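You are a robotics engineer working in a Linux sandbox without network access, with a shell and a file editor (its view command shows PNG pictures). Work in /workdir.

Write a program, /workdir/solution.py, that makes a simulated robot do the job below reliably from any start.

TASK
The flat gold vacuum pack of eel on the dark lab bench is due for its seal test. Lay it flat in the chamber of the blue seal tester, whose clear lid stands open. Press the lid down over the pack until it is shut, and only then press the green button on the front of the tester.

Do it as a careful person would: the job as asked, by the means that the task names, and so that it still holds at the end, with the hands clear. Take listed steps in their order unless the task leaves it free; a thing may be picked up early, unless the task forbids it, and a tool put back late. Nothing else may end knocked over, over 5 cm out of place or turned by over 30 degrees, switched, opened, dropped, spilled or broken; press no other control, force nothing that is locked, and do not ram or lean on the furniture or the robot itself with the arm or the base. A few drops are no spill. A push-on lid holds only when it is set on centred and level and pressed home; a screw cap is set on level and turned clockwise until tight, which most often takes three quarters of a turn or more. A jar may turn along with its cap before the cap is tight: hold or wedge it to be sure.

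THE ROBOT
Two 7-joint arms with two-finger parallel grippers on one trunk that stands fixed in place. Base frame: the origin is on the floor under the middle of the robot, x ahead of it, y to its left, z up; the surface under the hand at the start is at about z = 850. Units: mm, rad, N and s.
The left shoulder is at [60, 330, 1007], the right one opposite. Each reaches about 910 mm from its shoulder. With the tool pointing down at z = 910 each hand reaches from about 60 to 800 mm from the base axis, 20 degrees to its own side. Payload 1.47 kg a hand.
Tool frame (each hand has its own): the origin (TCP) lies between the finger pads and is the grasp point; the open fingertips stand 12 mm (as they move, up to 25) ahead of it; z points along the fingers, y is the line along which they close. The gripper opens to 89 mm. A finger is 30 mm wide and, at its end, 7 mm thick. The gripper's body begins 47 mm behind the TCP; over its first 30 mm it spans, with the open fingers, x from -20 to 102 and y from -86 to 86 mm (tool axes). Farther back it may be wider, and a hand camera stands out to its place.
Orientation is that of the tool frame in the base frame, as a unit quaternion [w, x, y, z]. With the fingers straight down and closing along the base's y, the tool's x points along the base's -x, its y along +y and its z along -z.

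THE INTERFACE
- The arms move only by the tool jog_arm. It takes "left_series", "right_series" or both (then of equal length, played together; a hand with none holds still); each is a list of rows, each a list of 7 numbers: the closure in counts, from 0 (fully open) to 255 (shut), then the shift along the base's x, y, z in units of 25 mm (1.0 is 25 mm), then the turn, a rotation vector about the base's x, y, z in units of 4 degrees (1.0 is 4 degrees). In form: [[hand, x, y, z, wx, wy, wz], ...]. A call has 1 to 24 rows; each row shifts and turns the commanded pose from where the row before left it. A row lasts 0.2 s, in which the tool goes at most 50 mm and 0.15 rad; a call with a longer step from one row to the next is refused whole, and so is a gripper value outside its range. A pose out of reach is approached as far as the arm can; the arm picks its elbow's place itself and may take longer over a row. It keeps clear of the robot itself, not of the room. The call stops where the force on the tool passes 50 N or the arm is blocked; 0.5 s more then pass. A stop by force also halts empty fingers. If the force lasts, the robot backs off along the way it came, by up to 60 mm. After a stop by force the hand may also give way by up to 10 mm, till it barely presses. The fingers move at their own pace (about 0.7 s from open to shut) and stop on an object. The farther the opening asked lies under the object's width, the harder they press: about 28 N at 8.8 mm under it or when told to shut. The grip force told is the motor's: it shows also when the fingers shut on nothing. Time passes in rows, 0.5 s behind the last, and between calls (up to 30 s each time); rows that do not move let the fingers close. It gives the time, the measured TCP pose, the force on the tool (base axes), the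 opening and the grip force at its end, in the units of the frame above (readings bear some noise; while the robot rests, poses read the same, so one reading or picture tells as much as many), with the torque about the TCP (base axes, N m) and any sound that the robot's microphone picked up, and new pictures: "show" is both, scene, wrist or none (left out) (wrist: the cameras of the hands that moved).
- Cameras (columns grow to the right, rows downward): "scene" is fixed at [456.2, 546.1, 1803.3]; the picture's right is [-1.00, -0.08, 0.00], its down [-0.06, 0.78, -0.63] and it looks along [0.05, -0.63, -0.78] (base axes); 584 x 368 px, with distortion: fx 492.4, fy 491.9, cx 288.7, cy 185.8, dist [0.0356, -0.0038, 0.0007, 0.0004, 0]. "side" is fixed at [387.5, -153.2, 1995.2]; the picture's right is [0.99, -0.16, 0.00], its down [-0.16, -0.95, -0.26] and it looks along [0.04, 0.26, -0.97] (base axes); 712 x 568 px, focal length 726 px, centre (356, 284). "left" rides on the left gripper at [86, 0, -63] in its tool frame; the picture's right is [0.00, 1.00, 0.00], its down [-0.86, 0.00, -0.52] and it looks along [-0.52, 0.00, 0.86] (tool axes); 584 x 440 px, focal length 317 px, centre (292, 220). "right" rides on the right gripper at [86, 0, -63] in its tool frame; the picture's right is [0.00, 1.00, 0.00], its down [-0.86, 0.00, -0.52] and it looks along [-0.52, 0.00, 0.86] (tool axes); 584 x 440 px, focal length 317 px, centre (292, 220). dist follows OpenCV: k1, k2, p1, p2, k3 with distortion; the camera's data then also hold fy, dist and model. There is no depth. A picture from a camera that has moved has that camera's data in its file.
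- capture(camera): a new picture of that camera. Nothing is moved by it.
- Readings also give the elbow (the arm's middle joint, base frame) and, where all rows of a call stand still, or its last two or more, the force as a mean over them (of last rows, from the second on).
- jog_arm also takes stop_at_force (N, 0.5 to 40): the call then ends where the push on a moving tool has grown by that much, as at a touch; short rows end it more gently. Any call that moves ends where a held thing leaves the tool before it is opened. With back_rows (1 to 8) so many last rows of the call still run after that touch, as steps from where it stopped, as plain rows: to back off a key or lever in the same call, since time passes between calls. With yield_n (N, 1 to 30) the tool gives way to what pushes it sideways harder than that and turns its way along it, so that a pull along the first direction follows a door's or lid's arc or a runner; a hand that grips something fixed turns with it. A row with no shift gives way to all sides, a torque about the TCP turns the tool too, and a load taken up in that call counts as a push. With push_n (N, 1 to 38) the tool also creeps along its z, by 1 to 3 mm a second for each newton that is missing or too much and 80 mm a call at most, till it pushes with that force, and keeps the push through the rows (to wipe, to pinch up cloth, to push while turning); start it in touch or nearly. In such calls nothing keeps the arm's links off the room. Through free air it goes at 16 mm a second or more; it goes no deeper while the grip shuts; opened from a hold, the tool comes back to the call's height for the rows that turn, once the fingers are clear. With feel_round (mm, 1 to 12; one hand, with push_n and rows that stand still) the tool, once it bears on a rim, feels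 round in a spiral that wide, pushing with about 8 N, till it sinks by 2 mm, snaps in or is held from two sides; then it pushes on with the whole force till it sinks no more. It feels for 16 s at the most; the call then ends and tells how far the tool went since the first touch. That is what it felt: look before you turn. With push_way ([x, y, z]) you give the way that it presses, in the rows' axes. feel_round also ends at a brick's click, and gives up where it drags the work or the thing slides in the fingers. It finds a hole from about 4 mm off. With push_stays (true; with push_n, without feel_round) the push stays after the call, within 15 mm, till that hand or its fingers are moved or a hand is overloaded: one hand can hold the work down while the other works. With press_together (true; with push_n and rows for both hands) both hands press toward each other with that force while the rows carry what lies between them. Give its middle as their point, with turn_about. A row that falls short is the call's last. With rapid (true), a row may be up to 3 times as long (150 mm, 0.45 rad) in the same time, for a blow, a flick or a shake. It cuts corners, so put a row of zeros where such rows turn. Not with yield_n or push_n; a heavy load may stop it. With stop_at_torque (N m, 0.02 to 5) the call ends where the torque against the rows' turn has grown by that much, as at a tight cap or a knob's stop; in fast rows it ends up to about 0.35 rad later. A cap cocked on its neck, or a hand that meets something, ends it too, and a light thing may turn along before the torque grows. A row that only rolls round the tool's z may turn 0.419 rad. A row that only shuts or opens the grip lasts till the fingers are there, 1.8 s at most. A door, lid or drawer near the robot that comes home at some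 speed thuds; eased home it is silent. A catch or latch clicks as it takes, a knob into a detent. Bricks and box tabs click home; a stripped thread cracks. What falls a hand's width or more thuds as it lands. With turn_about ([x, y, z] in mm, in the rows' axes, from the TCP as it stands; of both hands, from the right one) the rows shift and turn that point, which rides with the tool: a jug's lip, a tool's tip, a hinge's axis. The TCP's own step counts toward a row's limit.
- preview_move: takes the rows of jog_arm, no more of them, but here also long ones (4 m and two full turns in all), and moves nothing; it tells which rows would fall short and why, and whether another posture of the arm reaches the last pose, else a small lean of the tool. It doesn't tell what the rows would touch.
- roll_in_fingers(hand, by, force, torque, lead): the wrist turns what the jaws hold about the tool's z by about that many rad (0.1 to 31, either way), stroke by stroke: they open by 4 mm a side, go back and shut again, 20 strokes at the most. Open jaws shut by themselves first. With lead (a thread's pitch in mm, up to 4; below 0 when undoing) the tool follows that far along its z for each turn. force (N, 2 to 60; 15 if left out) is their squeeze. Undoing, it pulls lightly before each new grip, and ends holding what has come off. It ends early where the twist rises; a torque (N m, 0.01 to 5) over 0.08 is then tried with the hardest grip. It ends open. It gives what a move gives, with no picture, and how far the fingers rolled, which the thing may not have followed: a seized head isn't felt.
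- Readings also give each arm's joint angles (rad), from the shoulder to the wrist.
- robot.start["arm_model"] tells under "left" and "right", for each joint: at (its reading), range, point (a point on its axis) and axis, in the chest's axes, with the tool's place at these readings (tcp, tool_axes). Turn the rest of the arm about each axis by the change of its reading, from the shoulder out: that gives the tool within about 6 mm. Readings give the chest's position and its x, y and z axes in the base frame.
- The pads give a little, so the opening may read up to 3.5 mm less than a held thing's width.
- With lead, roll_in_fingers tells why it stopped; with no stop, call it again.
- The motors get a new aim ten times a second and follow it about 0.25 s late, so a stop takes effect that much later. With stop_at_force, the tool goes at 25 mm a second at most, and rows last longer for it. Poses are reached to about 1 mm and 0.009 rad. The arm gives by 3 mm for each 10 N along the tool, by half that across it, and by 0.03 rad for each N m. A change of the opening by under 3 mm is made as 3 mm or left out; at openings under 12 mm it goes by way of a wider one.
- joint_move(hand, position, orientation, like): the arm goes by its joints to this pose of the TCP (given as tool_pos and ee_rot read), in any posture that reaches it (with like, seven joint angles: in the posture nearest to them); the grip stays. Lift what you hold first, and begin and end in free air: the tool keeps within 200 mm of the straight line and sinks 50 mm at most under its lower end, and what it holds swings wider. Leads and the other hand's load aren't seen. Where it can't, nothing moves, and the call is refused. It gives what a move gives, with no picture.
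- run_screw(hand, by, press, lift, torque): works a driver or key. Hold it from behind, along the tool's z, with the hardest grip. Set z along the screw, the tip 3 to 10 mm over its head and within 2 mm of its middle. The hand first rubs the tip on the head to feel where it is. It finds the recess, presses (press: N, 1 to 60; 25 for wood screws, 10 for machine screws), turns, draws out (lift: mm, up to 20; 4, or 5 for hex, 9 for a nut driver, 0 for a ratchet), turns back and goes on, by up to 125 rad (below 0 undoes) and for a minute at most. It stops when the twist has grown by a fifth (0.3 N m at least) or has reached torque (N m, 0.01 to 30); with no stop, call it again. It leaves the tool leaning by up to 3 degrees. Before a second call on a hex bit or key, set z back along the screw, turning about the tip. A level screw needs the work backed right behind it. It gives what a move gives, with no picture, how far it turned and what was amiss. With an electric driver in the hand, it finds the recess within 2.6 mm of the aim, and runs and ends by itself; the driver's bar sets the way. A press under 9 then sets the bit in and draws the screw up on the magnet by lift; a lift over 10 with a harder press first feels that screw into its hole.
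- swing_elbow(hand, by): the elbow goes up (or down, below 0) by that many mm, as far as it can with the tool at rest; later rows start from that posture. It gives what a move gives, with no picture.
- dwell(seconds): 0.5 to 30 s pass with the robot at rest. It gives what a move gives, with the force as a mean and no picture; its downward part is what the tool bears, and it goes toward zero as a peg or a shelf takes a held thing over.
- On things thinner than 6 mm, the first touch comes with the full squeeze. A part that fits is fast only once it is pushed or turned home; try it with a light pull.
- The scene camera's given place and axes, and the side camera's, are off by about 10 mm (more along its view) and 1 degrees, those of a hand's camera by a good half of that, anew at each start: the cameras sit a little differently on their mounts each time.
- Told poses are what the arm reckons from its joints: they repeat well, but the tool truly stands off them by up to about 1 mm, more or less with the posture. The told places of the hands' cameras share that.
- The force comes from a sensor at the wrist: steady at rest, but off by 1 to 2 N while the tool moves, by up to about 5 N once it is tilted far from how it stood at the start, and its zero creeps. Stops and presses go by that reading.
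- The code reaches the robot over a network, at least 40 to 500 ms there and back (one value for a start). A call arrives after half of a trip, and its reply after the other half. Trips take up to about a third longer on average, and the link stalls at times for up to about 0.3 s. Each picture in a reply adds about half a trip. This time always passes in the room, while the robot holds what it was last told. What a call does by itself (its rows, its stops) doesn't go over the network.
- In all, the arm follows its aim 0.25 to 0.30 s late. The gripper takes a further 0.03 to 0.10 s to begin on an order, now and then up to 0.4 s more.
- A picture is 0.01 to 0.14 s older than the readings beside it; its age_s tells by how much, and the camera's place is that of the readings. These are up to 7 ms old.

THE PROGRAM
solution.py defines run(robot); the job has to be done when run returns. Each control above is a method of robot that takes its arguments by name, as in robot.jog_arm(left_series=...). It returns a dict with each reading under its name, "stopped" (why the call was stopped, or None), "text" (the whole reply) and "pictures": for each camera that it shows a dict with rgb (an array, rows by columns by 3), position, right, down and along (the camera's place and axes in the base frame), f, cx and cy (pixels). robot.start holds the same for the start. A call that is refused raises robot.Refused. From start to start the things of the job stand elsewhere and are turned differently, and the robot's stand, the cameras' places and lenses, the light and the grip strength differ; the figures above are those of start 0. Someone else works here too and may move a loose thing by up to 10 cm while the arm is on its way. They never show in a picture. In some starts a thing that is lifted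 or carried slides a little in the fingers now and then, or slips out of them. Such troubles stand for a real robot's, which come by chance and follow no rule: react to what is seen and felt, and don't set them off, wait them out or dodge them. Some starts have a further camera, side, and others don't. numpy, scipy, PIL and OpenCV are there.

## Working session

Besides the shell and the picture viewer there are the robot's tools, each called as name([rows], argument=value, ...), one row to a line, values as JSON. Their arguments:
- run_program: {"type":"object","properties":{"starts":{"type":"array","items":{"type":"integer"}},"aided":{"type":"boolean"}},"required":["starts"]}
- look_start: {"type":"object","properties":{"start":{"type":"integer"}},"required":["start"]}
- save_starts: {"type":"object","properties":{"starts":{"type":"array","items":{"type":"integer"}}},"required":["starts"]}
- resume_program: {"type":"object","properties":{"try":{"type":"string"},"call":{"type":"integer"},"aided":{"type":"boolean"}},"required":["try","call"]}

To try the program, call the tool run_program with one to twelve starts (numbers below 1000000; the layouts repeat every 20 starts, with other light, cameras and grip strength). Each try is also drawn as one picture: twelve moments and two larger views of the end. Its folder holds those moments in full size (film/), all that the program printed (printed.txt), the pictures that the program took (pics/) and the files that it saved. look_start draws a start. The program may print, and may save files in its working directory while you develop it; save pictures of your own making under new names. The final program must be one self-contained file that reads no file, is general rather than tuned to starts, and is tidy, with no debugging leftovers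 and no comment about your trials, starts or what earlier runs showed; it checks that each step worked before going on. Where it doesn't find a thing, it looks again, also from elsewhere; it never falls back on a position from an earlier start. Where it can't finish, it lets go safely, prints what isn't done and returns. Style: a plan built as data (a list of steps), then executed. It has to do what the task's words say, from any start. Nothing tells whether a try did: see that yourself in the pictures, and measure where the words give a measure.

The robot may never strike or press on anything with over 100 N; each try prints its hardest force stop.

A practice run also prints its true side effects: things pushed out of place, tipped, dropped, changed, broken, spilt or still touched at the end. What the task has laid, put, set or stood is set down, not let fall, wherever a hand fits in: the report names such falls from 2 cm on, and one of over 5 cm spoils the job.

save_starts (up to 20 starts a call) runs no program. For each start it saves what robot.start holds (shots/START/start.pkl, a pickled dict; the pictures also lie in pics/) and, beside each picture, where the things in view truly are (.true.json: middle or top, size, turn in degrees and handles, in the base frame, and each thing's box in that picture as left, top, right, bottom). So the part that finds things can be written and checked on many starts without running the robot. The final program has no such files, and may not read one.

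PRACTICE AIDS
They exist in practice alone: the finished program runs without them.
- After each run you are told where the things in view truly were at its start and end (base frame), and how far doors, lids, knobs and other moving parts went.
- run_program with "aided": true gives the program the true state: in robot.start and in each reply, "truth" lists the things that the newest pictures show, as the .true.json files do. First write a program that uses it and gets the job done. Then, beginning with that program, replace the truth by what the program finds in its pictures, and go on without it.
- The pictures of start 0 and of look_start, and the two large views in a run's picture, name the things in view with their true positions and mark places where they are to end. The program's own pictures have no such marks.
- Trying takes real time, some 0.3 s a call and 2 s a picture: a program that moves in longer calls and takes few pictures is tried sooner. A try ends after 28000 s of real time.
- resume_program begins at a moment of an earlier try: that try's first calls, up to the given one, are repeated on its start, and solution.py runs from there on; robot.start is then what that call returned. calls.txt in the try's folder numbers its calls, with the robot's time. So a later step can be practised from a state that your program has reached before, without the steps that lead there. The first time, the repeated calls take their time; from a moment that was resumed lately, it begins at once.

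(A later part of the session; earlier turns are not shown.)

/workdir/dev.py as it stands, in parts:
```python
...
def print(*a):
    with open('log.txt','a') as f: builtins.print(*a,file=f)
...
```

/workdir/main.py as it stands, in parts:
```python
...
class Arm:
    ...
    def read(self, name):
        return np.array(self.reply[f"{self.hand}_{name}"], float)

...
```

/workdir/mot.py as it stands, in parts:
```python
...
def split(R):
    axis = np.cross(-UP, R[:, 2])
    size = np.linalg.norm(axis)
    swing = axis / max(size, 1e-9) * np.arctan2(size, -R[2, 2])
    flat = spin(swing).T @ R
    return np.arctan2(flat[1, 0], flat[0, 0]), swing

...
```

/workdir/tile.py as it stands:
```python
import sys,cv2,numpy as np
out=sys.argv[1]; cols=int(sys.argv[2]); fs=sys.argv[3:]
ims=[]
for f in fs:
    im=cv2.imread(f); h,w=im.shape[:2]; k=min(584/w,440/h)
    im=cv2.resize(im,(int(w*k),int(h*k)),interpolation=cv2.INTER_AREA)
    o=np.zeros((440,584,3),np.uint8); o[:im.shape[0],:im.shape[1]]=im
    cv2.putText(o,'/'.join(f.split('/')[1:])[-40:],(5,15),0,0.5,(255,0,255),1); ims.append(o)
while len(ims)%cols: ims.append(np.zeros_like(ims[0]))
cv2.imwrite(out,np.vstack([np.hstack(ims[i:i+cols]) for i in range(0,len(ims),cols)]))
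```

```bash
cd /workdir && ls runs/014_start2; cat > summ.py <<'E'
import sys,re,glob,numpy as np,cv2
ims=[]
for d in sorted(sum((glob.glob(a) for a in sys.argv[1:]),[]),key=lambda d:(d.split('_')[0],int(d.split('start')[1]))):
    try: L=open(glob.glob(d+'/**/log.txt',recursive=True)[0]).read().splitlines()
    except Exception: L=[]
    print('==',d)
    sec='';q=[];F={}
    steps=[]
    for l in L:
        m=re.search(r' l n.* q \[(.*?)\]',l)
        if m: q.append([float(v) for v in m.group(1).split()])
        m=re.search(r'F \[(.*?)\]',l)
        if m: steps.append(np.linalg.norm([float(v) for v in m.group(1).split()]))
        if l.startswith('done'): F[l[6:]]=max(steps+[0]); steps=[]
        if 'see_tester' in l: ts=l
        if re.search('could not|NOT DONE|STOP|thud|rot err|IN HAND|slide_for',l): print('  ',l[:170])
        elif 'track_pack' in l:
            print('   tp',re.sub(r'\s+',' ',l.split('track_pack')[1].split('true')[0]))
    if q:
        q=np.array(q); print('  ',ts.strip(),'qmax',np.abs(q).max(0),'lidF %.1f'%F.get('lower the lid',0))
    p=sorted(glob.glob(d+'/pics/*left.png'))[-1]
    im=cv2.imread(p)[60:260]; im=cv2.resize(im,None,fx=.6,fy=.6); cv2.putText(im,d[5:],(3,14),0,.5,(255,0,255),1); ims.append(im)
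while len(ims)%4: ims.append(ims[0]*0)
cv2.imwrite('v/t.png',np.vstack([np.hstack(ims[i:i+4]) for i in range(0,len(ims),4)]))
E
python3 summ.py 'runs/014*'
```

```text
calls.txt
film
film.png
log.txt
pics
printed.txt
solution.py
== runs/014_start2
   tp  [424.7 222.5] 273 z850 score 0.76 flat 1.00 err [ 4.7 0.5 -0.5] 
   tp  [ 364. -378.] 180 z850 score 0.14 flat 0.00 err [ -56. -600. -93.2] 
   tp  [423.5 225. ] 272 z850 score 0.73 flat 1.00 err [ 3.5 3. -0.5] 
   tp  [416.6 223.8] 273 z850 score 0.77 flat 1.00 err [-3.4 1.8 -0.4] 
     > slide_for ('left', -30.0, -1.0707963267948966, array([-23. ,  19.3,   0. ])) cpu0.4
   tp  [420.3 224.5] 272 z850 score 1.00 flat 1.00 err [ 0.3 2.5 -0.5] 
   tp  [392.5 242.9] 272 z850 score 0.80 flat 1.00 err [-3.5 0.9 0.1] 
   tp  [395.3 241. ] 272 z850 score 1.00 flat 1.00 err [-0.7 -1. 0.2] 
     > track_pack IN HAND [ 1.8 -0.6] -0.5 flat False true [638.0, 98.0, 1052.0] yaw -90.0 tilt 0 cpu0.0
   tp  [635.3 100. ] 270 z972 score 0.86 flat 1.00 err [-2.7 3. -0.2] 
        ! rot err 1.3 deg
        ! rot err 1.5 deg
        ! rot err 1.4 deg
        ! rot err 1.3 deg
        ! rot err 1.3 deg
        ! rot err 1.3 deg
        ! rot err 1.3 deg
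   > see_tester (array([641.3, 100.3]), -0.65) cpu0.0 qmax [2.  1.1 1.9 2.7 0.5 2.2 2.3] lidF 7.1
== runs/014_start3
   tp  [229.1 144.1] 270 z850 score 0.10 flat 0.00 err [-225.9 418.1 -51.2] 
   tp  [ 453.6 -274. ] 321 z850 score 0.78 flat 1.00 err [-1.4 -0. -0.5] 
   tp  [421.3 277.8] 177 z850 score 0.02 flat 0.00 err [ -33.7 551.8 -144.1] 
   tp  [ 453.9 -270.5] 320 z850 score 0.67 flat 1.00 err [-1.1 3.5 -0.7] 
   tp  [ 452.9 -271.6] 321 z850 score 1.00 flat 1.00 err [-2.1 2.4 -0.5] 
     > track_pack IN HAND [-0.8  1.1] 0.4 flat False true [637.0, 48.0, 1053.0] yaw -91.0 tilt 0 cpu0.0
   tp  [634.8 52. ] 269 z972 score 0.75 flat 1.00 err [-2.2 3. -0. ] 
        ! rot err 1.5 deg
        ! rot err 1.6 deg
        ! rot err 1.5 deg
        ! rot err 1.4 deg
        ! rot err 1.4 deg
        ! rot err 1.5 deg
        ! rot err 1.5 deg
   > see_tester (array([640.7,  49.6]), -0.74) cpu0.0 qmax [1.2 0.9 0.6 2.4 1.8 2.2 2.3] lidF 5.6
== runs/014_start5
   tp  [364.1 43.3] 181 z850 score 0.14 flat 0.00 err [-67.9 250.3 -60.4] 
   tp  [ 433.7 -204.4] 241 z850 score 0.83 flat 1.00 err [1.7 2.6 0.3] 
   tp  [ 468.5 -142.2] 242 z850 score 0.22 flat 0.00 err [36.5 64.8 0.8] 
   tp  [ 432. -205.2] 241 z850 score 0.81 flat 1.00 err [ 0. 1.8 -0. ] 
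   tp  [ 434.2 -204.1] 241 z850 score 1.00 flat 1.00 err [ 2.2 2.9 -0. ] 
     > track_pack IN HAND [-3.  -0.3] 0.2 flat True true [687.0, 49.0, 1068.0] yaw -91.0 tilt 9 cpu0.0
   tp  [683.9 48.5] 270 z972 score 0.89 flat 1.00 err [-1.1 1.5 -0.4] 
   > see_tester (array([689.3,  50.6]), -0.31) cpu0.0 qmax [1.  0.9 0.4 2.3 1.7 2.2 2.3] lidF 5.2
== runs/014_start6
   tp  [336.3 -68.1] 69 z850 score 0.45 flat 0.00 err [9.3 1.9 0.6] 
   tp  [328.9 -72.4] 68 z850 score 0.79 flat 1.00 err [ 1.9 -2.4 0.2] 
   tp  [331.4 -67.7] 68 z850 score 0.29 flat 0.00 err [ 4.4 2.3 -0.1] 
   tp  [323.8 -67.9] 68 z850 score 0.79 flat 1.00 err [-3.2 2.1 -0.3] 
   tp  [327.7 -70. ] 68 z850 score 1.00 flat 1.00 err [ 0.7 -0. -0.1] 
     > track_pack IN HAND [-3.3 -0.4] -0.7 flat True true [589.0, 147.0, 1052.0] yaw 89.0 tilt 0 cpu0.0
   tp  [583.9 149. ] 90 z972 score 0.87 flat 1.00 err [-4.1 -1. -0.4] 
        ! rot err 1.3 deg
        ! rot err 1.3 deg
   > see_tester (array([591.8, 148.7]), -0.55) cpu0.0 qmax [1.3 0.8 1.1 2.8 1.9 2.2 2.3] lidF 7.1
== runs/014_start8
   tp  [379.1 -44.5] 120 z850 score 0.62 flat 0.00 err [-4.9 5.5 -0.2] 
   tp  [386.3 -53.5] 120 z850 score 0.75 flat 1.00 err [ 2.3 -3.5 0.2] 
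   tp  [385.8 -51.4] 120 z850 score 0.32 flat 1.00 err [ 1.8 -1.4 0.2] 
   tp  [383. -50.3] 120 z850 score 0.76 flat 1.00 err [-1. -0.3 0. ] 
     > slide_for ('left', -30.0, 1.5707963267948966, array([-11.5,   9.6,  -0.3])) cpu0.2
   tp  [384.6 -50.5] 120 z850 score 1.00 flat 1.00 err [ 0.6 -0.5 0.2] 
   tp  [375.5 -46.6] 114 z850 score 0.75 flat 1.00 err [-0.5 -0.6 -0.2] 
     > slide_for ('left', -30.0, 1.5707963267948966, array([-14.1,   5.1,   0. ])) cpu0.2
   tp  [376.7 -47.2] 114 z850 score 1.00 flat 1.00 err [ 0.7 -1.2 -0.2] 
   tp  [362.8 -44.1] 116 z850 score 0.74 flat 1.00 err [-0.2 -1.1 -0.1] 
   tp  [362.6 -43.2] 116 z850 score 1.00 flat 1.00 err [-0.4 -0.2 -0.2] 
     > track_pack IN HAND [-36.    1.7] -0.0 flat False true [636.0, 100.0, 1059.0] yaw 90.0 tilt 2 cpu0.0
   tp  [634.5 98. ] 90 z972 score 0.84 flat 1.00 err [-1.5 -2. -0. ] 
        ! rot err 1.3 deg
        ! rot err 1.2 deg
        ! rot err 1.2 deg
   > see_tester (array([639.5,  99.3]), -0.31) cpu0.0 qmax [1.1 0.8 0.8 2.5 1.8 2.2 2.3] lidF 8.2
== runs/014_start9
   tp  [303.3 4. ] 93 z850 score 0.63 flat 0.00 err [5.3 7. 0.3] 
   tp  [298.3 -2.8] 94 z850 score 0.58 flat 1.00 err [0.3 0.2 0.6] 
   tp  [300.2 -0.2] 93 z850 score 0.13 flat 0.00 err [2.2 2.8 0.3] 
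   tp  [294.5 -2.4] 93 z850 score 0.80 flat 1.00 err [-3.5 0.6 0.1] 
   tp  [297.2 -1.2] 93 z850 score 1.00 flat 1.00 err [-0.8 1.8 0.2] 
     > track_pack IN HAND [-1.   0.6] 0.8 flat False true [586.0, 150.0, 1051.0] yaw 90.0 tilt 0 cpu0.0
   tp  [582.4 149. ] 90 z972 score 0.87 flat 1.00 err [-3.6 -2. -0.3] 
        ! rot err 1.2 deg
        ! rot err 1.2 deg
        ! rot err 1.4 deg
        ! rot err 1.4 deg
   > see_tester (array([589.9, 152.6]), -0.37) cpu0.0 qmax [1.4 0.9 1.4 2.8 1.9 2.2 2.1] lidF 6.7
== runs/014_start10
   tp  [345. 129.] 244 z850 score 0.49 flat 1.00 err [14. 24. 0.3] 
   tp  [349.2 117.4] 243 z850 score 0.24 flat 0.00 err [18.2 12.4 -1.3] 
   tp  [353.3 153.3] 64 z850 score 0.42 flat 0.00 err [ 22.3 48.3 180. ] 
   tp  [304.9 88. ] 243 z850 score 0.70 flat 1.00 err [-26.1 -17. -0.5] 
   tp  [329.2 106.8] 245 z850 score 0.84 flat 1.00 err [-1.8 1.8 0.5] 
   tp  [328.7 111. ] 244 z850 score 0.79 flat 1.00 err [-2.3 6. 0.5] 
   tp  [328.3 108.4] 244 z850 score 1.00 flat 1.00 err [-2.7 3.4 -0.4] 
     > track_pack IN HAND [ 2.5 -2.1] -0.0 flat False true [586.0, 150.0, 1052.0] yaw -90.0 tilt 0 cpu0.0
   tp  [582.9 154.5] 270 z972 score 0.86 flat 1.00 err [-4.1 4.5 0.5] 
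        ! rot err 1.3 deg
        ! rot err 1.5 deg
        ! rot err 1.2 deg
   > see_tester (array([588.5, 153.8]), -0.45) cpu0.0 qmax [1.3 1.1 0.7 2.8 2.  2.2 2.3] lidF 6.6
== runs/014_start11
   tp  [430.8 229.2] 290 z850 score 0.76 flat 1.00 err [ 4.8 0.2 -0.1] 
   tp  [ 372. -351.2] 180 z850 score 0.16 flat 0.00 err [ -54. -580.2 -110.3] 
   tp  [429.5 230.8] 290 z850 score 0.72 flat 1.00 err [ 3.5 1.8 -0.1] 
   tp  [423.1 232.2] 290 z850 score 0.86 flat 1.00 err [-2.9 3.2 -0.3] 
   tp  [426.6 227.6] 290 z850 score 1.00 flat 1.00 err [ 0.6 -1.4 -0.3] 
     > track_pack IN HAND [1.  3.4] 0.5 flat False true [686.0, 150.0, 1049.0] yaw -93.0 tilt 7 cpu0.0
   tp  [682.2 153.1] 268 z972 score 0.83 flat 1.00 err [-2.8 3.1 -0.2] 
        ! rot err 1.3 deg
   > see_tester (array([691.1, 150.4]), -0.52) cpu0.0 qmax [1.3 1.  2.1 2.7 2.1 2.2 2.5] lidF 4.9
```

View /workdir/v/t.png

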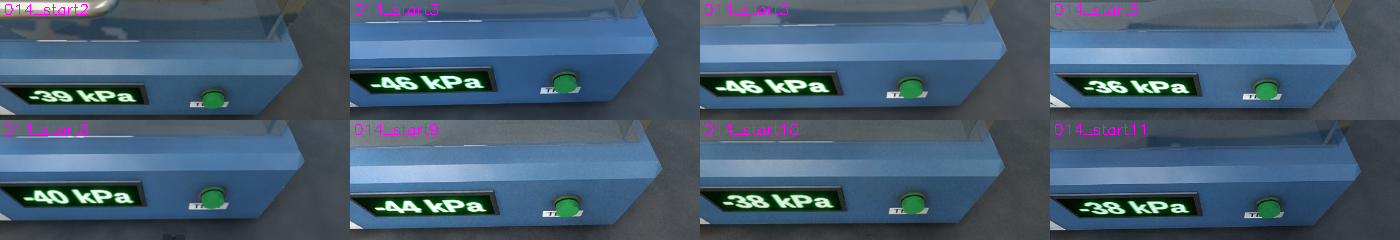

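```bash
cd /workdir; for s in 2 3 5 6 8 9 10 11; do grep -B2 "IN HAND" runs/014_start$s/log.txt | cut -c1-150; done; python3 tile.py v/t.png 3 $(for s in 2 3 5 6 8 10; do ls runs/014_start$s/pics/*left.png | tail -4 | head -1; done)
```

```text
done: bring the pack over the chamber
  > fit_sides 0.41 cpu0.0
  > track_pack IN HAND [ 1.8 -0.6] -0.5 flat False true [638.0, 98.0, 1052.0] yaw -90.0 tilt 0 cpu0.0
done: bring the pack over the chamber
  > fit_sides 0.55 cpu0.0
  > track_pack IN HAND [-0.8  1.1] 0.4 flat False true [637.0, 48.0, 1053.0] yaw -91.0 tilt 0 cpu0.0
done: bring the pack over the chamber
  > fit_sides 0.69 cpu0.0
  > track_pack IN HAND [-3.  -0.3] 0.2 flat True true [687.0, 49.0, 1068.0] yaw -91.0 tilt 9 cpu0.0
done: bring the pack over the chamber
  > fit_sides 0.64 cpu0.0
  > track_pack IN HAND [-3.3 -0.4] -0.7 flat True true [589.0, 147.0, 1052.0] yaw 89.0 tilt 0 cpu0.0
done: bring the pack over the chamber
  > fit_sides 0.45 cpu0.0
  > track_pack IN HAND [-36.    1.7] -0.0 flat False true [636.0, 100.0, 1059.0] yaw 90.0 tilt 2 cpu0.0
done: bring the pack over the chamber
  > fit_sides 0.46 cpu0.0
  > track_pack IN HAND [-1.   0.6] 0.8 flat False true [586.0, 150.0, 1051.0] yaw 90.0 tilt 0 cpu0.0
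done: bring the pack over the chamber
  > fit_sides 0.47 cpu0.0
  > track_pack IN HAND [ 2.5 -2.1] -0.0 flat False true [586.0, 150.0, 1052.0] yaw -90.0 tilt 0 cpu0.0
done: bring the pack over the chamber
  > fit_sides 0.49 cpu0.0
  > track_pack IN HAND [1.  3.4] 0.5 flat False true [686.0, 150.0, 1049.0] yaw -93.0 tilt 7 cpu0.0
```

View /workdir/v/t.png

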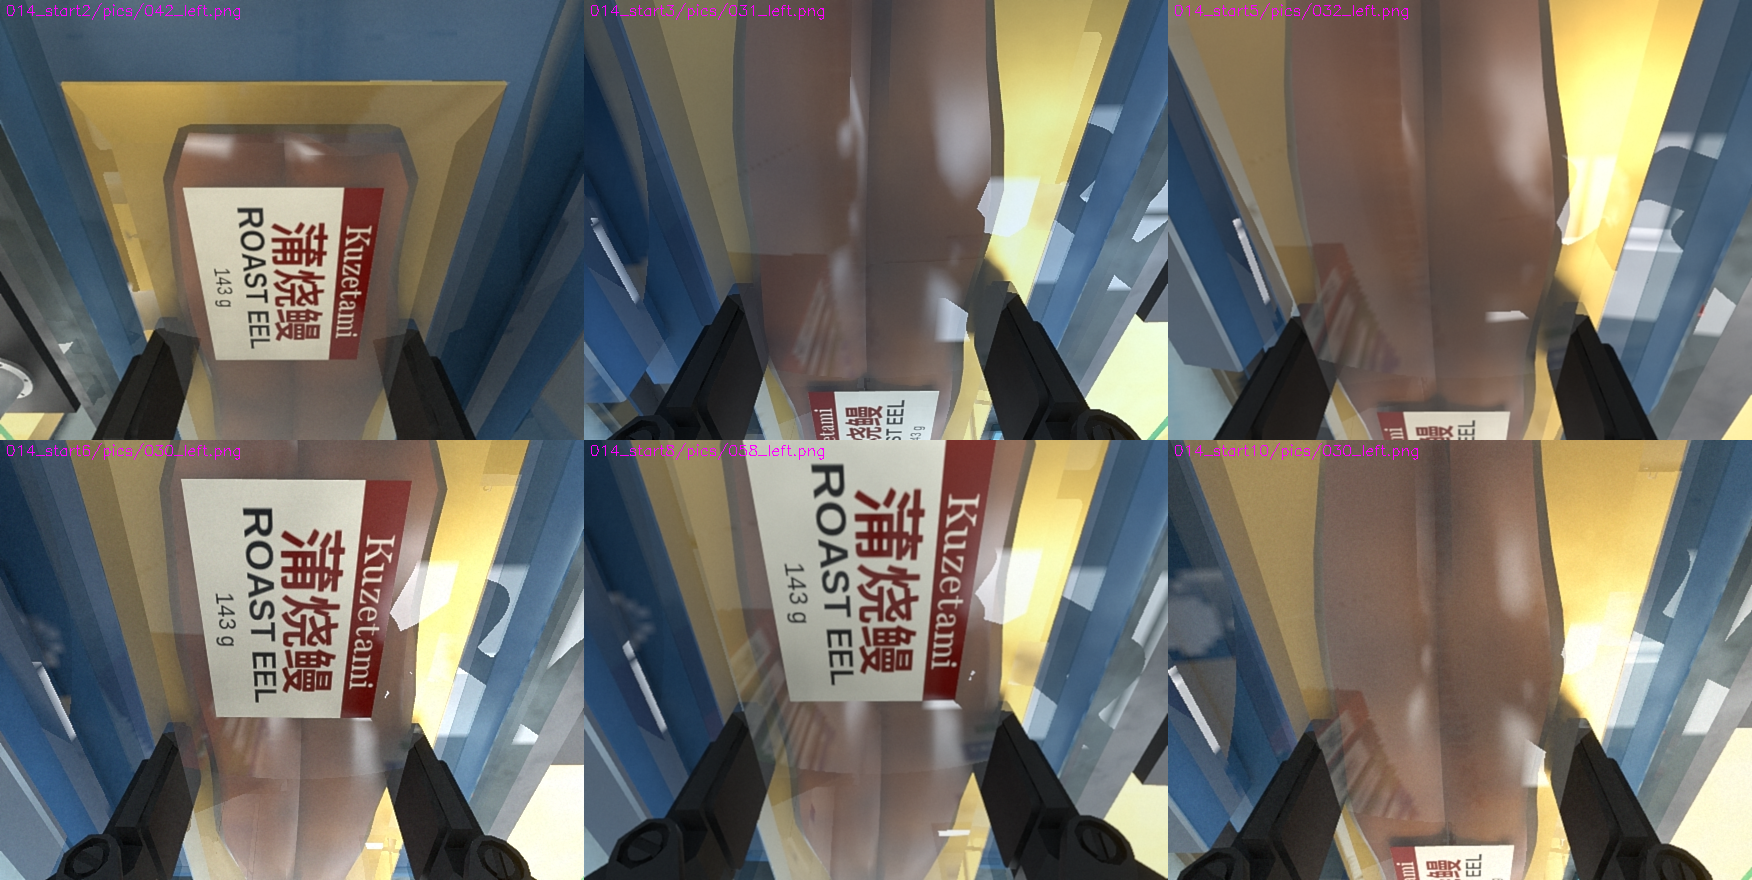

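```bash
cd /workdir && wc main.py && sed -n 1,420p main.py
```

```text
  933  5131 42176 main.py
"""Lay the vacuum pack of eel in the seal tester, shut the lid, then press the test button.

Units are mm, rad and N. A "spot" is (x, y, yaw) in the base frame. The tester's spot is the
middle of its chamber, with x pointing to its back; the pack's has x pointing to the eel's tail.
"""
from collections import Counter, namedtuple
from contextlib import suppress
from copy import copy
from itertools import product

import cv2
import numpy as np
from scipy.ndimage import map_coordinates
from scipy.optimize import least_squares
from scipy.spatial.transform import Rotation

# ---------------------------------------------------------------- the shapes of things

BENCH_Z = 850.0

# The tester, in its own frame.
FLOOR_Z = BENCH_Z + 122
RIM_Z = BENCH_Z + 172
LID_TOP_Z = BENCH_Z + 190
CHAMBER_HALF = np.array([100.0, 180.0])
FRONT_X = -150.0
FREE_STRIP = 130.0                      # how far before the tester the pack's middle may be slid
HINGE = np.array([125.0, 0.0, LID_TOP_Z])
HANDLE = np.array([-278.6, 0.0, -9.2])  # the handle's bar from the hinge, with the lid shut
HANDLE_THICKNESS = 11.5
HANDLE_GAP, HANDLE_DEPTH = 27.0, 9.0    # the opening that goes round it, and its place ahead of the TCP
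LID_OPEN = np.radians(96)
BUTTON = np.array([-155.0, -140.0, BENCH_Z + 75])
BUTTON_FACE = np.array([-162.0, -140.0, BENCH_Z + 75])
SWITCH = np.array([-159.0, 150.0, BENCH_Z + 63])
TESTER_BOXES = np.array([
    [[-150, -222, 0], [170, 222, 122]],      # body
    [[-122, -202, 0], [-100, 202, 172]],     # chamber walls
    [[100, -202, 0], [170, 202, 195]],
    [[-122, -202, 0], [122, -180, 172]],
    [[-122, 180, 0], [122, 202, 172]],
    [[107, -202, 170], [160, 202, 480]],     # open lid
    [[-163, -156, 59], [-150, -124, 91]],    # test button
    [[-177, 126, 38], [-150, 174, 88]],      # power switch
], float) + [0, 0, BENCH_Z]

# The pack, in its own frame. Only the head half of the eel has sides steep enough to pinch.
PACK_HALF = np.array([150.0, 52.0])
PACK_THICKNESS = 16.0
FLANGE_THICKNESS = 2.5
EEL_HALF_WIDTH = np.array([[-141, 25], [-100, 31], [-55, 34], [0, 31], [20, 29], [50, 20], [105, 6]], float)
EEL_GRIP_WIDTH = 72.5
LABEL_ENDS, LABEL_HEIGHT = (-129.5, -69.0), 14.5
GRIP_STATIONS = (-45.0, -35.0, -58.0, -70.0)
PRESS_STATIONS = (-30.0, 0.0, -60.0)

# The hand, in the tool frame.
OPEN = 88.7
SLIDE_GAP = 60.0                             # the opening with which the fingertips press on the eel
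HAND_BOXES = np.array([
    [[-15, -58, -33], [15, 58, 0]],          # fingers
    [[-18, -75, -50], [18, 75, -33]],        # knuckles
    [[-20, -86, -90], [40, 86, -47]],
    [[-42, -55, -250], [45, 55, -77]],       # body and wrist
    [[40, -22, -100], [104, 22, -45]],       # camera
], float)
WRIST_BACK, WRIST_ASIDE = 247.0, 76.0        # the wrist's centre from the TCP
WRIST_REACH = 635.0                          # from the shoulder, with the elbow still bent
WRIST_WIND = np.radians(150)                 # how far the tool may head away from the arm
PARKED_JOINTS = [-0.1, -0.8, 0.0, 1.8, 0.0, 2.2, 1.4]

DOWN = np.diag([1.0, -1.0, -1.0])
UP = np.array([0.0, 0.0, 1.0])
TRAVEL_Z = RIM_Z + 45


class Failed(Exception):
    """A step did not work."""


# ---------------------------------------------------------------- geometry

def unit(v):
    return np.asarray(v, float) / np.linalg.norm(v, axis=-1, keepdims=True)


def wrap(angle):
    return (angle + np.pi) % (2 * np.pi) - np.pi


def spin(rotation_vector):
    return Rotation.from_rotvec(rotation_vector).as_matrix()


def turn_z(angle):
    return spin([0, 0, angle])


def to_base(spot, local, z=0.0):
    return np.asarray(local, float) @ turn_z(spot[2]).T + [spot[0], spot[1], z]


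def to_local(spot, points):
    return (np.asarray(points, float) - [spot[0], spot[1], 0]) @ turn_z(spot[2])


def at_z(point, z):
    return np.array([point[0], point[1], z])


def tool(heading, swing=(0, 0, 0)):
    """Fingers down and camera toward `heading`, then swung about a level axis."""
    return spin(swing) @ turn_z(heading) @ DOWN


def pitched(heading, pitch):
    """Camera toward `heading`, and the fingers swung that way from straight down."""
    return tool(heading, turn_z(heading) @ [0, -pitch, 0])


def heading_and_swing(R):
    axis = np.cross(-UP, R[:, 2])
    size = np.linalg.norm(axis)
    swing = axis / max(size, 1e-9) * np.arctan2(size, -R[2, 2])
    upright = spin(swing).T @ R
    return np.arctan2(upright[1, 0], upright[0, 0]), swing


def fingertip_reach(gap):
    """How far the fingertips stand ahead of the TCP at this opening."""
    return np.interp(gap, [0, 30, 60, 72, OPEN], [24.5, 24.0, 21.0, 18.3, 12.7])


def box_surface(low, high, spacing=14.0):
    grid = np.array(list(product(*(np.linspace(a, b, int((b - a) / spacing) + 2) for a, b in zip(low, high)))))
    return grid[((grid == low) | (grid == high)).any(1)]


def pack_outline():
    """Points round the pack's edge, and the direction of the edge at each."""
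    corners = np.array([[1, 1, 0], [1, -1, 0], [-1, -1, 0], [-1, 1, 0]]) * np.append(PACK_HALF, 0)
    points, ways = [], []
    for a, b in zip(corners, np.roll(corners, -1, 0)):
        count = int(np.linalg.norm(b - a) / 6)
        points += list(np.linspace(a, b, count + 2)[1:-1])
        ways += [unit(b - a)] * count
    return np.array(points), np.array(ways)


def finger_outline():
    """Points on the open fingers' outline as the hand camera sees it, and their directions."""
    edges = [((15, 50, 12), (15, 47.4, 12), 6), ((9, 44.4, 12.5), (-9, 44.4, 12.5), 10),
             ((-15, 44.4, 6.5), (-15, 44.4, -17.5), 14), ((15, 51.5, 0.5), (15, 51.5, 9.5), 8)]
    points, ways = [], []
    for side, (a, b, count) in product((1, -1), edges):
        a, b = np.multiply(a, [1, side, 1]), np.multiply(b, [1, side, 1])
        points += list(np.linspace(a, b, count))
        ways += [side * unit(b - a)] * count
    return np.array(points), np.array(ways)


HAND_POINTS = np.vstack([box_surface(*box) for box in HAND_BOXES])
PACK_EDGE, PACK_EDGE_WAYS = pack_outline()
FINGER_EDGE, FINGER_EDGE_WAYS = finger_outline()


def clearance(tester, points):
    """The least distance from any of the points to the tester with its lid open."""
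    local = to_local(tester, points)[:, None]
    apart = np.maximum(np.maximum(TESTER_BOXES[:, 0] - local, local - TESTER_BOXES[:, 1]), 0)
    return np.sqrt((apart ** 2).sum(-1).min())


def pack_clearance(tester, spot, z):
    return clearance(tester, to_base(spot, PACK_EDGE, z + 25))


def hand_clearance(tester, p, R, rises=(0, 20, 45, 80, 130)):
    """The hand's least distance from the tester on its way straight down to this pose."""
    return min(clearance(tester, HAND_POINTS @ R.T + p + rise * UP) for rise in rises)


def surface_z(tester, points):
    on_tester = (np.abs(to_local(tester, points)[..., :2]) < [-FRONT_X, TESTER_BOXES[0, 1, 1]]).all(-1)
    return np.where(on_tester, FLOOR_Z, BENCH_Z)


# ---------------------------------------------------------------- seeing

class View:
    """A picture with its camera; `mount` corrects the told place (3 shifts, 3 turns)."""

    def __init__(self, picture, mount=np.zeros(6)):
        axes = np.array([picture["right"], picture["down"], picture["along"]], float).T
        self.rgb = picture["rgb"]
        self.position = picture["position"] + axes @ mount[:3]
        self.axes = axes @ spin(mount[3:])
        self.focal = np.array([picture["f"], picture.get("fy", picture["f"])], float)
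        self.centre = np.array([picture["cx"], picture["cy"]], float) - 0.5
        self.radial = picture.get("dist", (0.0, 0.0))[:2]

    def carried(self, p, R, to_p, to_R):
        """The same picture as if the hand that took it at p, R stood at to_p, to_R."""
        view = copy(self)
        view.position, view.axes = to_p + to_R @ R.T @ (self.position - p), to_R @ R.T @ self.axes
        return view

    def stretch(self, xy):
        r2 = np.minimum((xy ** 2).sum(-1, keepdims=True), 2.0)
        return 1 + self.radial[0] * r2 + self.radial[1] * r2 ** 2

    def project(self, points):
        seen = (points - self.position) @ self.axes
        xy = seen[..., :2] / np.maximum(seen[..., 2:], 1e-3)
        return xy * self.stretch(xy) * self.focal + self.centre

    def point_at(self, pixel, z):
        xy = (pixel - self.centre) / self.focal
        ray = self.axes @ np.append(xy / self.stretch(xy), 1)
        return self.position + ray * (z - self.position[2]) / ray[2]

    def pixels_per_mm(self, point):
        return self.focal[0] / max((point - self.position) @ self.axes[:, 2], 30.0)

    def shows(self, pixels):
        return ((pixels >= 4) & (pixels < np.array(self.rgb.shape[1::-1]) - 4)).all(-1)

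    def edge_normals(self, points, ways):
        along = unit(self.project(points + ways) - self.project(points) + 1e-9)
        return np.stack([-along[:, 1], along[:, 0]], -1)

    def smooth(self):
        return cv2.GaussianBlur(self.rgb.astype(np.float32), (0, 0), 1.0)

    def tints(self):
        """Red over green and green over blue, both as shares of the brightness."""
        r, g, b = cv2.split(self.smooth())
        return (r - g) / (r + g + b + 20), (g - b) / (r + g + b + 20)


def sample(image, pixels):
    return map_coordinates(image, [pixels[..., 1], pixels[..., 0]], order=1, mode="nearest")


def ramp(values, low, high):
    return np.clip((values - low) / (high - low), 0, 1)


def steepest_rise(image, pixels, normals, reach):
    """Where the image rises most steeply along each normal, and by how much."""
    steps = np.arange(-reach, reach + 0.01, 0.25)
    lines = pixels[:, None] + steps[:, None] * normals[:, None]
    rise = sample(image, lines + normals[:, None]) - sample(image, lines - normals[:, None])
    return pixels + steps[rise.argmax(1), None] * normals, rise.max(1)


def fit_mount(picture, p, R):
    """A hand camera's mounting error from the open fingers' outline, and the share that fits."""
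    points, told = FINGER_EDGE @ R.T + p, View(picture)
    normals = told.edge_normals(points, FINGER_EDGE_WAYS @ R.T)
    light = told.smooth() @ np.float32([0.0, 0.3, 0.7])
    level = np.log(light + 10)
    shifts = np.array(list(product(np.arange(-16.0, 17), np.arange(-16.0, 17), np.arange(-24.0, 25, 2))))
    pixels = told.project(points - (shifts @ told.axes.T)[:, None])
    contrast = np.clip(sample(level, pixels + 3 * normals) - sample(level, pixels - 3 * normals), -0.4, 0.4)
    mount = np.append(shifts[contrast.mean(1).argmax()], np.zeros(3))
    spread = np.array([4, 4, 8, 0.007, 0.007, 0.007])

    def misses(trial):
        return ((View(picture, trial).project(points) - found) * normals).sum(1)

    for reach in (5, 2.5):
        found, rise = steepest_rise(light, View(picture, mount).project(points), normals, reach)
        mount = least_squares(lambda trial: np.append(misses(trial)[rise > 4], trial / spread), mount,
                              loss="soft_l1", f_scale=0.7, x_scale=spread).x
    return mount, np.mean((rise > 4) & (np.abs(misses(mount)) < 1.5))


def pack_template(yaw, grid):
    """Weights for the brown and the gold of a top view: eel within flange within neither."""
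    s, t = np.moveaxis(np.stack(np.meshgrid(grid, grid, indexing="ij"), -1) @ turn_z(yaw)[:2, :2], -1, 0)
    body = np.interp(s, *EEL_HALF_WIDTH.T, left=-9, right=-9)
    beyond = np.maximum(np.abs(s) - PACK_HALF[0], np.abs(t) - PACK_HALF[1])
    label, clip = (s < -64) & (np.abs(t) < 28), np.abs(s - 128) < 7
    eel = (np.abs(t) < body - 3) & ~label
    flange = (beyond < 0) & (np.abs(t) > body + 3) & ~label & ~clip
    around = (beyond > 0) & (beyond < 12)
    eel, flange, around = (part / part.sum() for part in (eel, flange, around))
    return np.dstack([eel - flange - around / 2, flange - eel - around / 2]).astype(np.float32) / 2


def match_pack(view, tester, cell=4.0, half=44):
    """The spot on the bench or in the chamber that looks most like the pack, and its score."""
    red, green = view.tints()
    brown = ramp(red - green, 0.0, 0.05) * ramp(green, -0.025, 0.0) * ramp(red, 0.03, 0.08)
    gold = ramp(green, 0.04, 0.10) * ramp(green - red, -0.01, 0.04)
    xs, ys = np.arange(0, 1000, cell), np.arange(-760, 760, cell)
    ground = np.stack(np.meshgrid(xs, ys, [0.0], indexing="ij"), -1)[:, :, 0]
    ground[..., 2] = surface_z(tester, ground) + PACK_THICKNESS / 2
    pixels = np.clip(view.project(ground), -9, 9999).astype(np.float32)
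    top = cv2.remap(np.dstack([brown, gold]), pixels[..., 0], pixels[..., 1], cv2.INTER_LINEAR)
    matches = []
    for yaw in np.radians(np.arange(0, 360, 5)):
        template = pack_template(yaw, np.arange(-half, half + 1) * cell)
        _, score, _, (j, i) = cv2.minMaxLoc(cv2.matchTemplate(top, template, cv2.TM_CCORR))
        matches.append((score, xs[i + half], ys[j + half], yaw))
    score, *spot = max(matches)
    return np.array(spot), score


def fit_sides(view, rough, z):
    """The spot whose long edges fit the picture best, and the share of them that fits."""
    sides = PACK_EDGE_WAYS[:, 0] != 0
    yellow = view.smooth() @ np.float32([0.5, 0.5, -1])
    scale = view.pixels_per_mm(at_z(rough, z))
    spot, spread = rough, np.array([20, 20, 0.2])

    def project(trial):
        return view.project(to_base(trial, PACK_EDGE[sides], z + 1.5))

    def misses(trial):
        return ((project(trial) - found) * normals).sum(1) / scale

    for reach in (12, 5, 2.5):
        pixels = project(spot)
        normals = view.edge_normals(to_base(spot, PACK_EDGE[sides], z + 1.5), PACK_EDGE_WAYS[sides] @ turn_z(spot[2]).T)
        found, rise = steepest_rise(yellow, pixels, normals, max(2.0, reach * scale))
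        clear = view.shows(pixels) & (rise > 6)
        spot = least_squares(lambda trial: np.append(misses(trial)[clear], (trial - rough) / spread), spot,
                             loss="cauchy", f_scale=max(1.0, reach / 4), x_scale=spread).x
    return spot, (clear & (np.abs(misses(spot)) < 2.5)).sum() / max(view.shows(pixels).sum(), 40)


def fit_label(view, spot, z):
    """The spot, shifted along the pack so that the white label's ends fit the picture, if they do."""
    white = view.smooth()[..., 2]
    shifts, across = np.meshgrid(np.arange(-45, 45.1, 0.5), np.linspace(-19, 11, 9), indexing="ij")
    width = max(1.5, 1.5 / view.pixels_per_mm(at_z(spot, z)))
    contrast = 0
    for end, inward in zip(LABEL_ENDS, (width, -width)):
        inside, outside = (view.project(to_base(spot, np.stack([end + shifts + step, across, 0 * across], -1), z + LABEL_HEIGHT))
                           for step in (inward, -inward))
        contrast += np.median((sample(white, inside) - sample(white, outside)) * view.shows(outside), axis=1)
    if contrast.max() < 25:
        return None
    return np.append(to_base(spot, [shifts[contrast.argmax(), 0], 0, 0])[:2], spot[2])


Sighting = namedtuple("Sighting", "spot z score flat")


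def track_pack(view, near, z, score=1.0):
    """The pack near a known spot; `flat` tells whether its edges and label fit a pack lying flat."""
    spot, share = fit_sides(view, near, z)
    labelled = fit_label(view, spot, z)
    return Sighting(spot if labelled is None else labelled, z, score, labelled is not None and share > 0.6)


def see_pack(view, tester):
    """The pack wherever the picture shows it."""
    rough, score = match_pack(view, tester)
    return track_pack(view, rough, float(surface_z(tester, at_z(rough, 0))), score)


def patches(view, mask, z, smallest, largest):
    """The places, taken to be at height z, of the mask's patches whose size in mm is in range."""
    mask = cv2.morphologyEx(mask.astype(np.uint8), cv2.MORPH_CLOSE, np.ones((3, 3), np.uint8))
    _, _, stats, centres = cv2.connectedComponentsWithStats(mask)
    places = [(view.point_at(centre, z), area) for centre, area in zip(centres[1:], stats[1:, 4]) if area >= 10]
    return [place for place, area in places if smallest < np.sqrt(area) / view.pixels_per_mm(place) < largest]


def green_buttons(view):
    red, green = view.tints()
    return patches(view, (red < -0.10) & (green > 0.05), BUTTON[2], 9, 32)


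def red_switches(view):
    red, green = view.tints()
    return patches(view, (red > 0.28) & (green < 0.12), SWITCH[2], 16, 45)


def see_tester(views, tolerance):
    """The spot where a green button and a red switch lie as on the tester, before a blue top."""
    span = (SWITCH - BUTTON)[:2]
    top = np.array(list(product((-135, -60, 0, 60), np.linspace(-190, 190, 9), [FLOOR_Z])))
    blues = [view.tints()[1] for view in views]
    buttons = [place for view in views for place in green_buttons(view)]
    switches = [place for view in views for place in red_switches(view)]
    best, best_score = None, 0.0
    for button, switch in product(buttons, switches):
        seen = (switch - button)[:2]
        yaw = wrap(np.arctan2(seen[1], seen[0]) - np.arctan2(span[1], span[0]))
        misfit = abs(np.linalg.norm(seen) - np.linalg.norm(span))
        if misfit > tolerance or abs(yaw) > 0.6:
            continue
        spot = np.append((button + switch - turn_z(yaw) @ (BUTTON + SWITCH))[:2] / 2, yaw)
        pixels = [view.project(to_base(spot, top)) for view in views]
        tints = np.concatenate([sample(blue, at)[view.shows(at)] for view, blue, at in zip(views, blues, pixels)])
        score = (tints < -0.06).sum() / max(len(tints), 10) - 0.4 - 0.2 * misfit / tolerance
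        if score > best_score:
            best, best_score = spot, score
    return best


def read_display(view, tester):
    """The lit lettering of the tester's display, seen square on."""
    z, y = np.meshgrid(np.arange(98, 52, -1.0) + BENCH_Z, np.arange(66, -66, -1.0), indexing="ij")
    pixels = view.project(to_base(tester, np.stack([np.full_like(y, FRONT_X - 2), y, z], -1)))
    return sample(view.smooth().max(2), pixels).astype(np.float32)


# ---------------------------------------------------------------- moving

class Arm:
    """One arm: its commanded pose, its last readings and its camera."""

    def __init__(self, robot, hand):
        model = robot.start["arm_model"][hand]
        chest = np.array(robot.start["chest axes"], float).T
```

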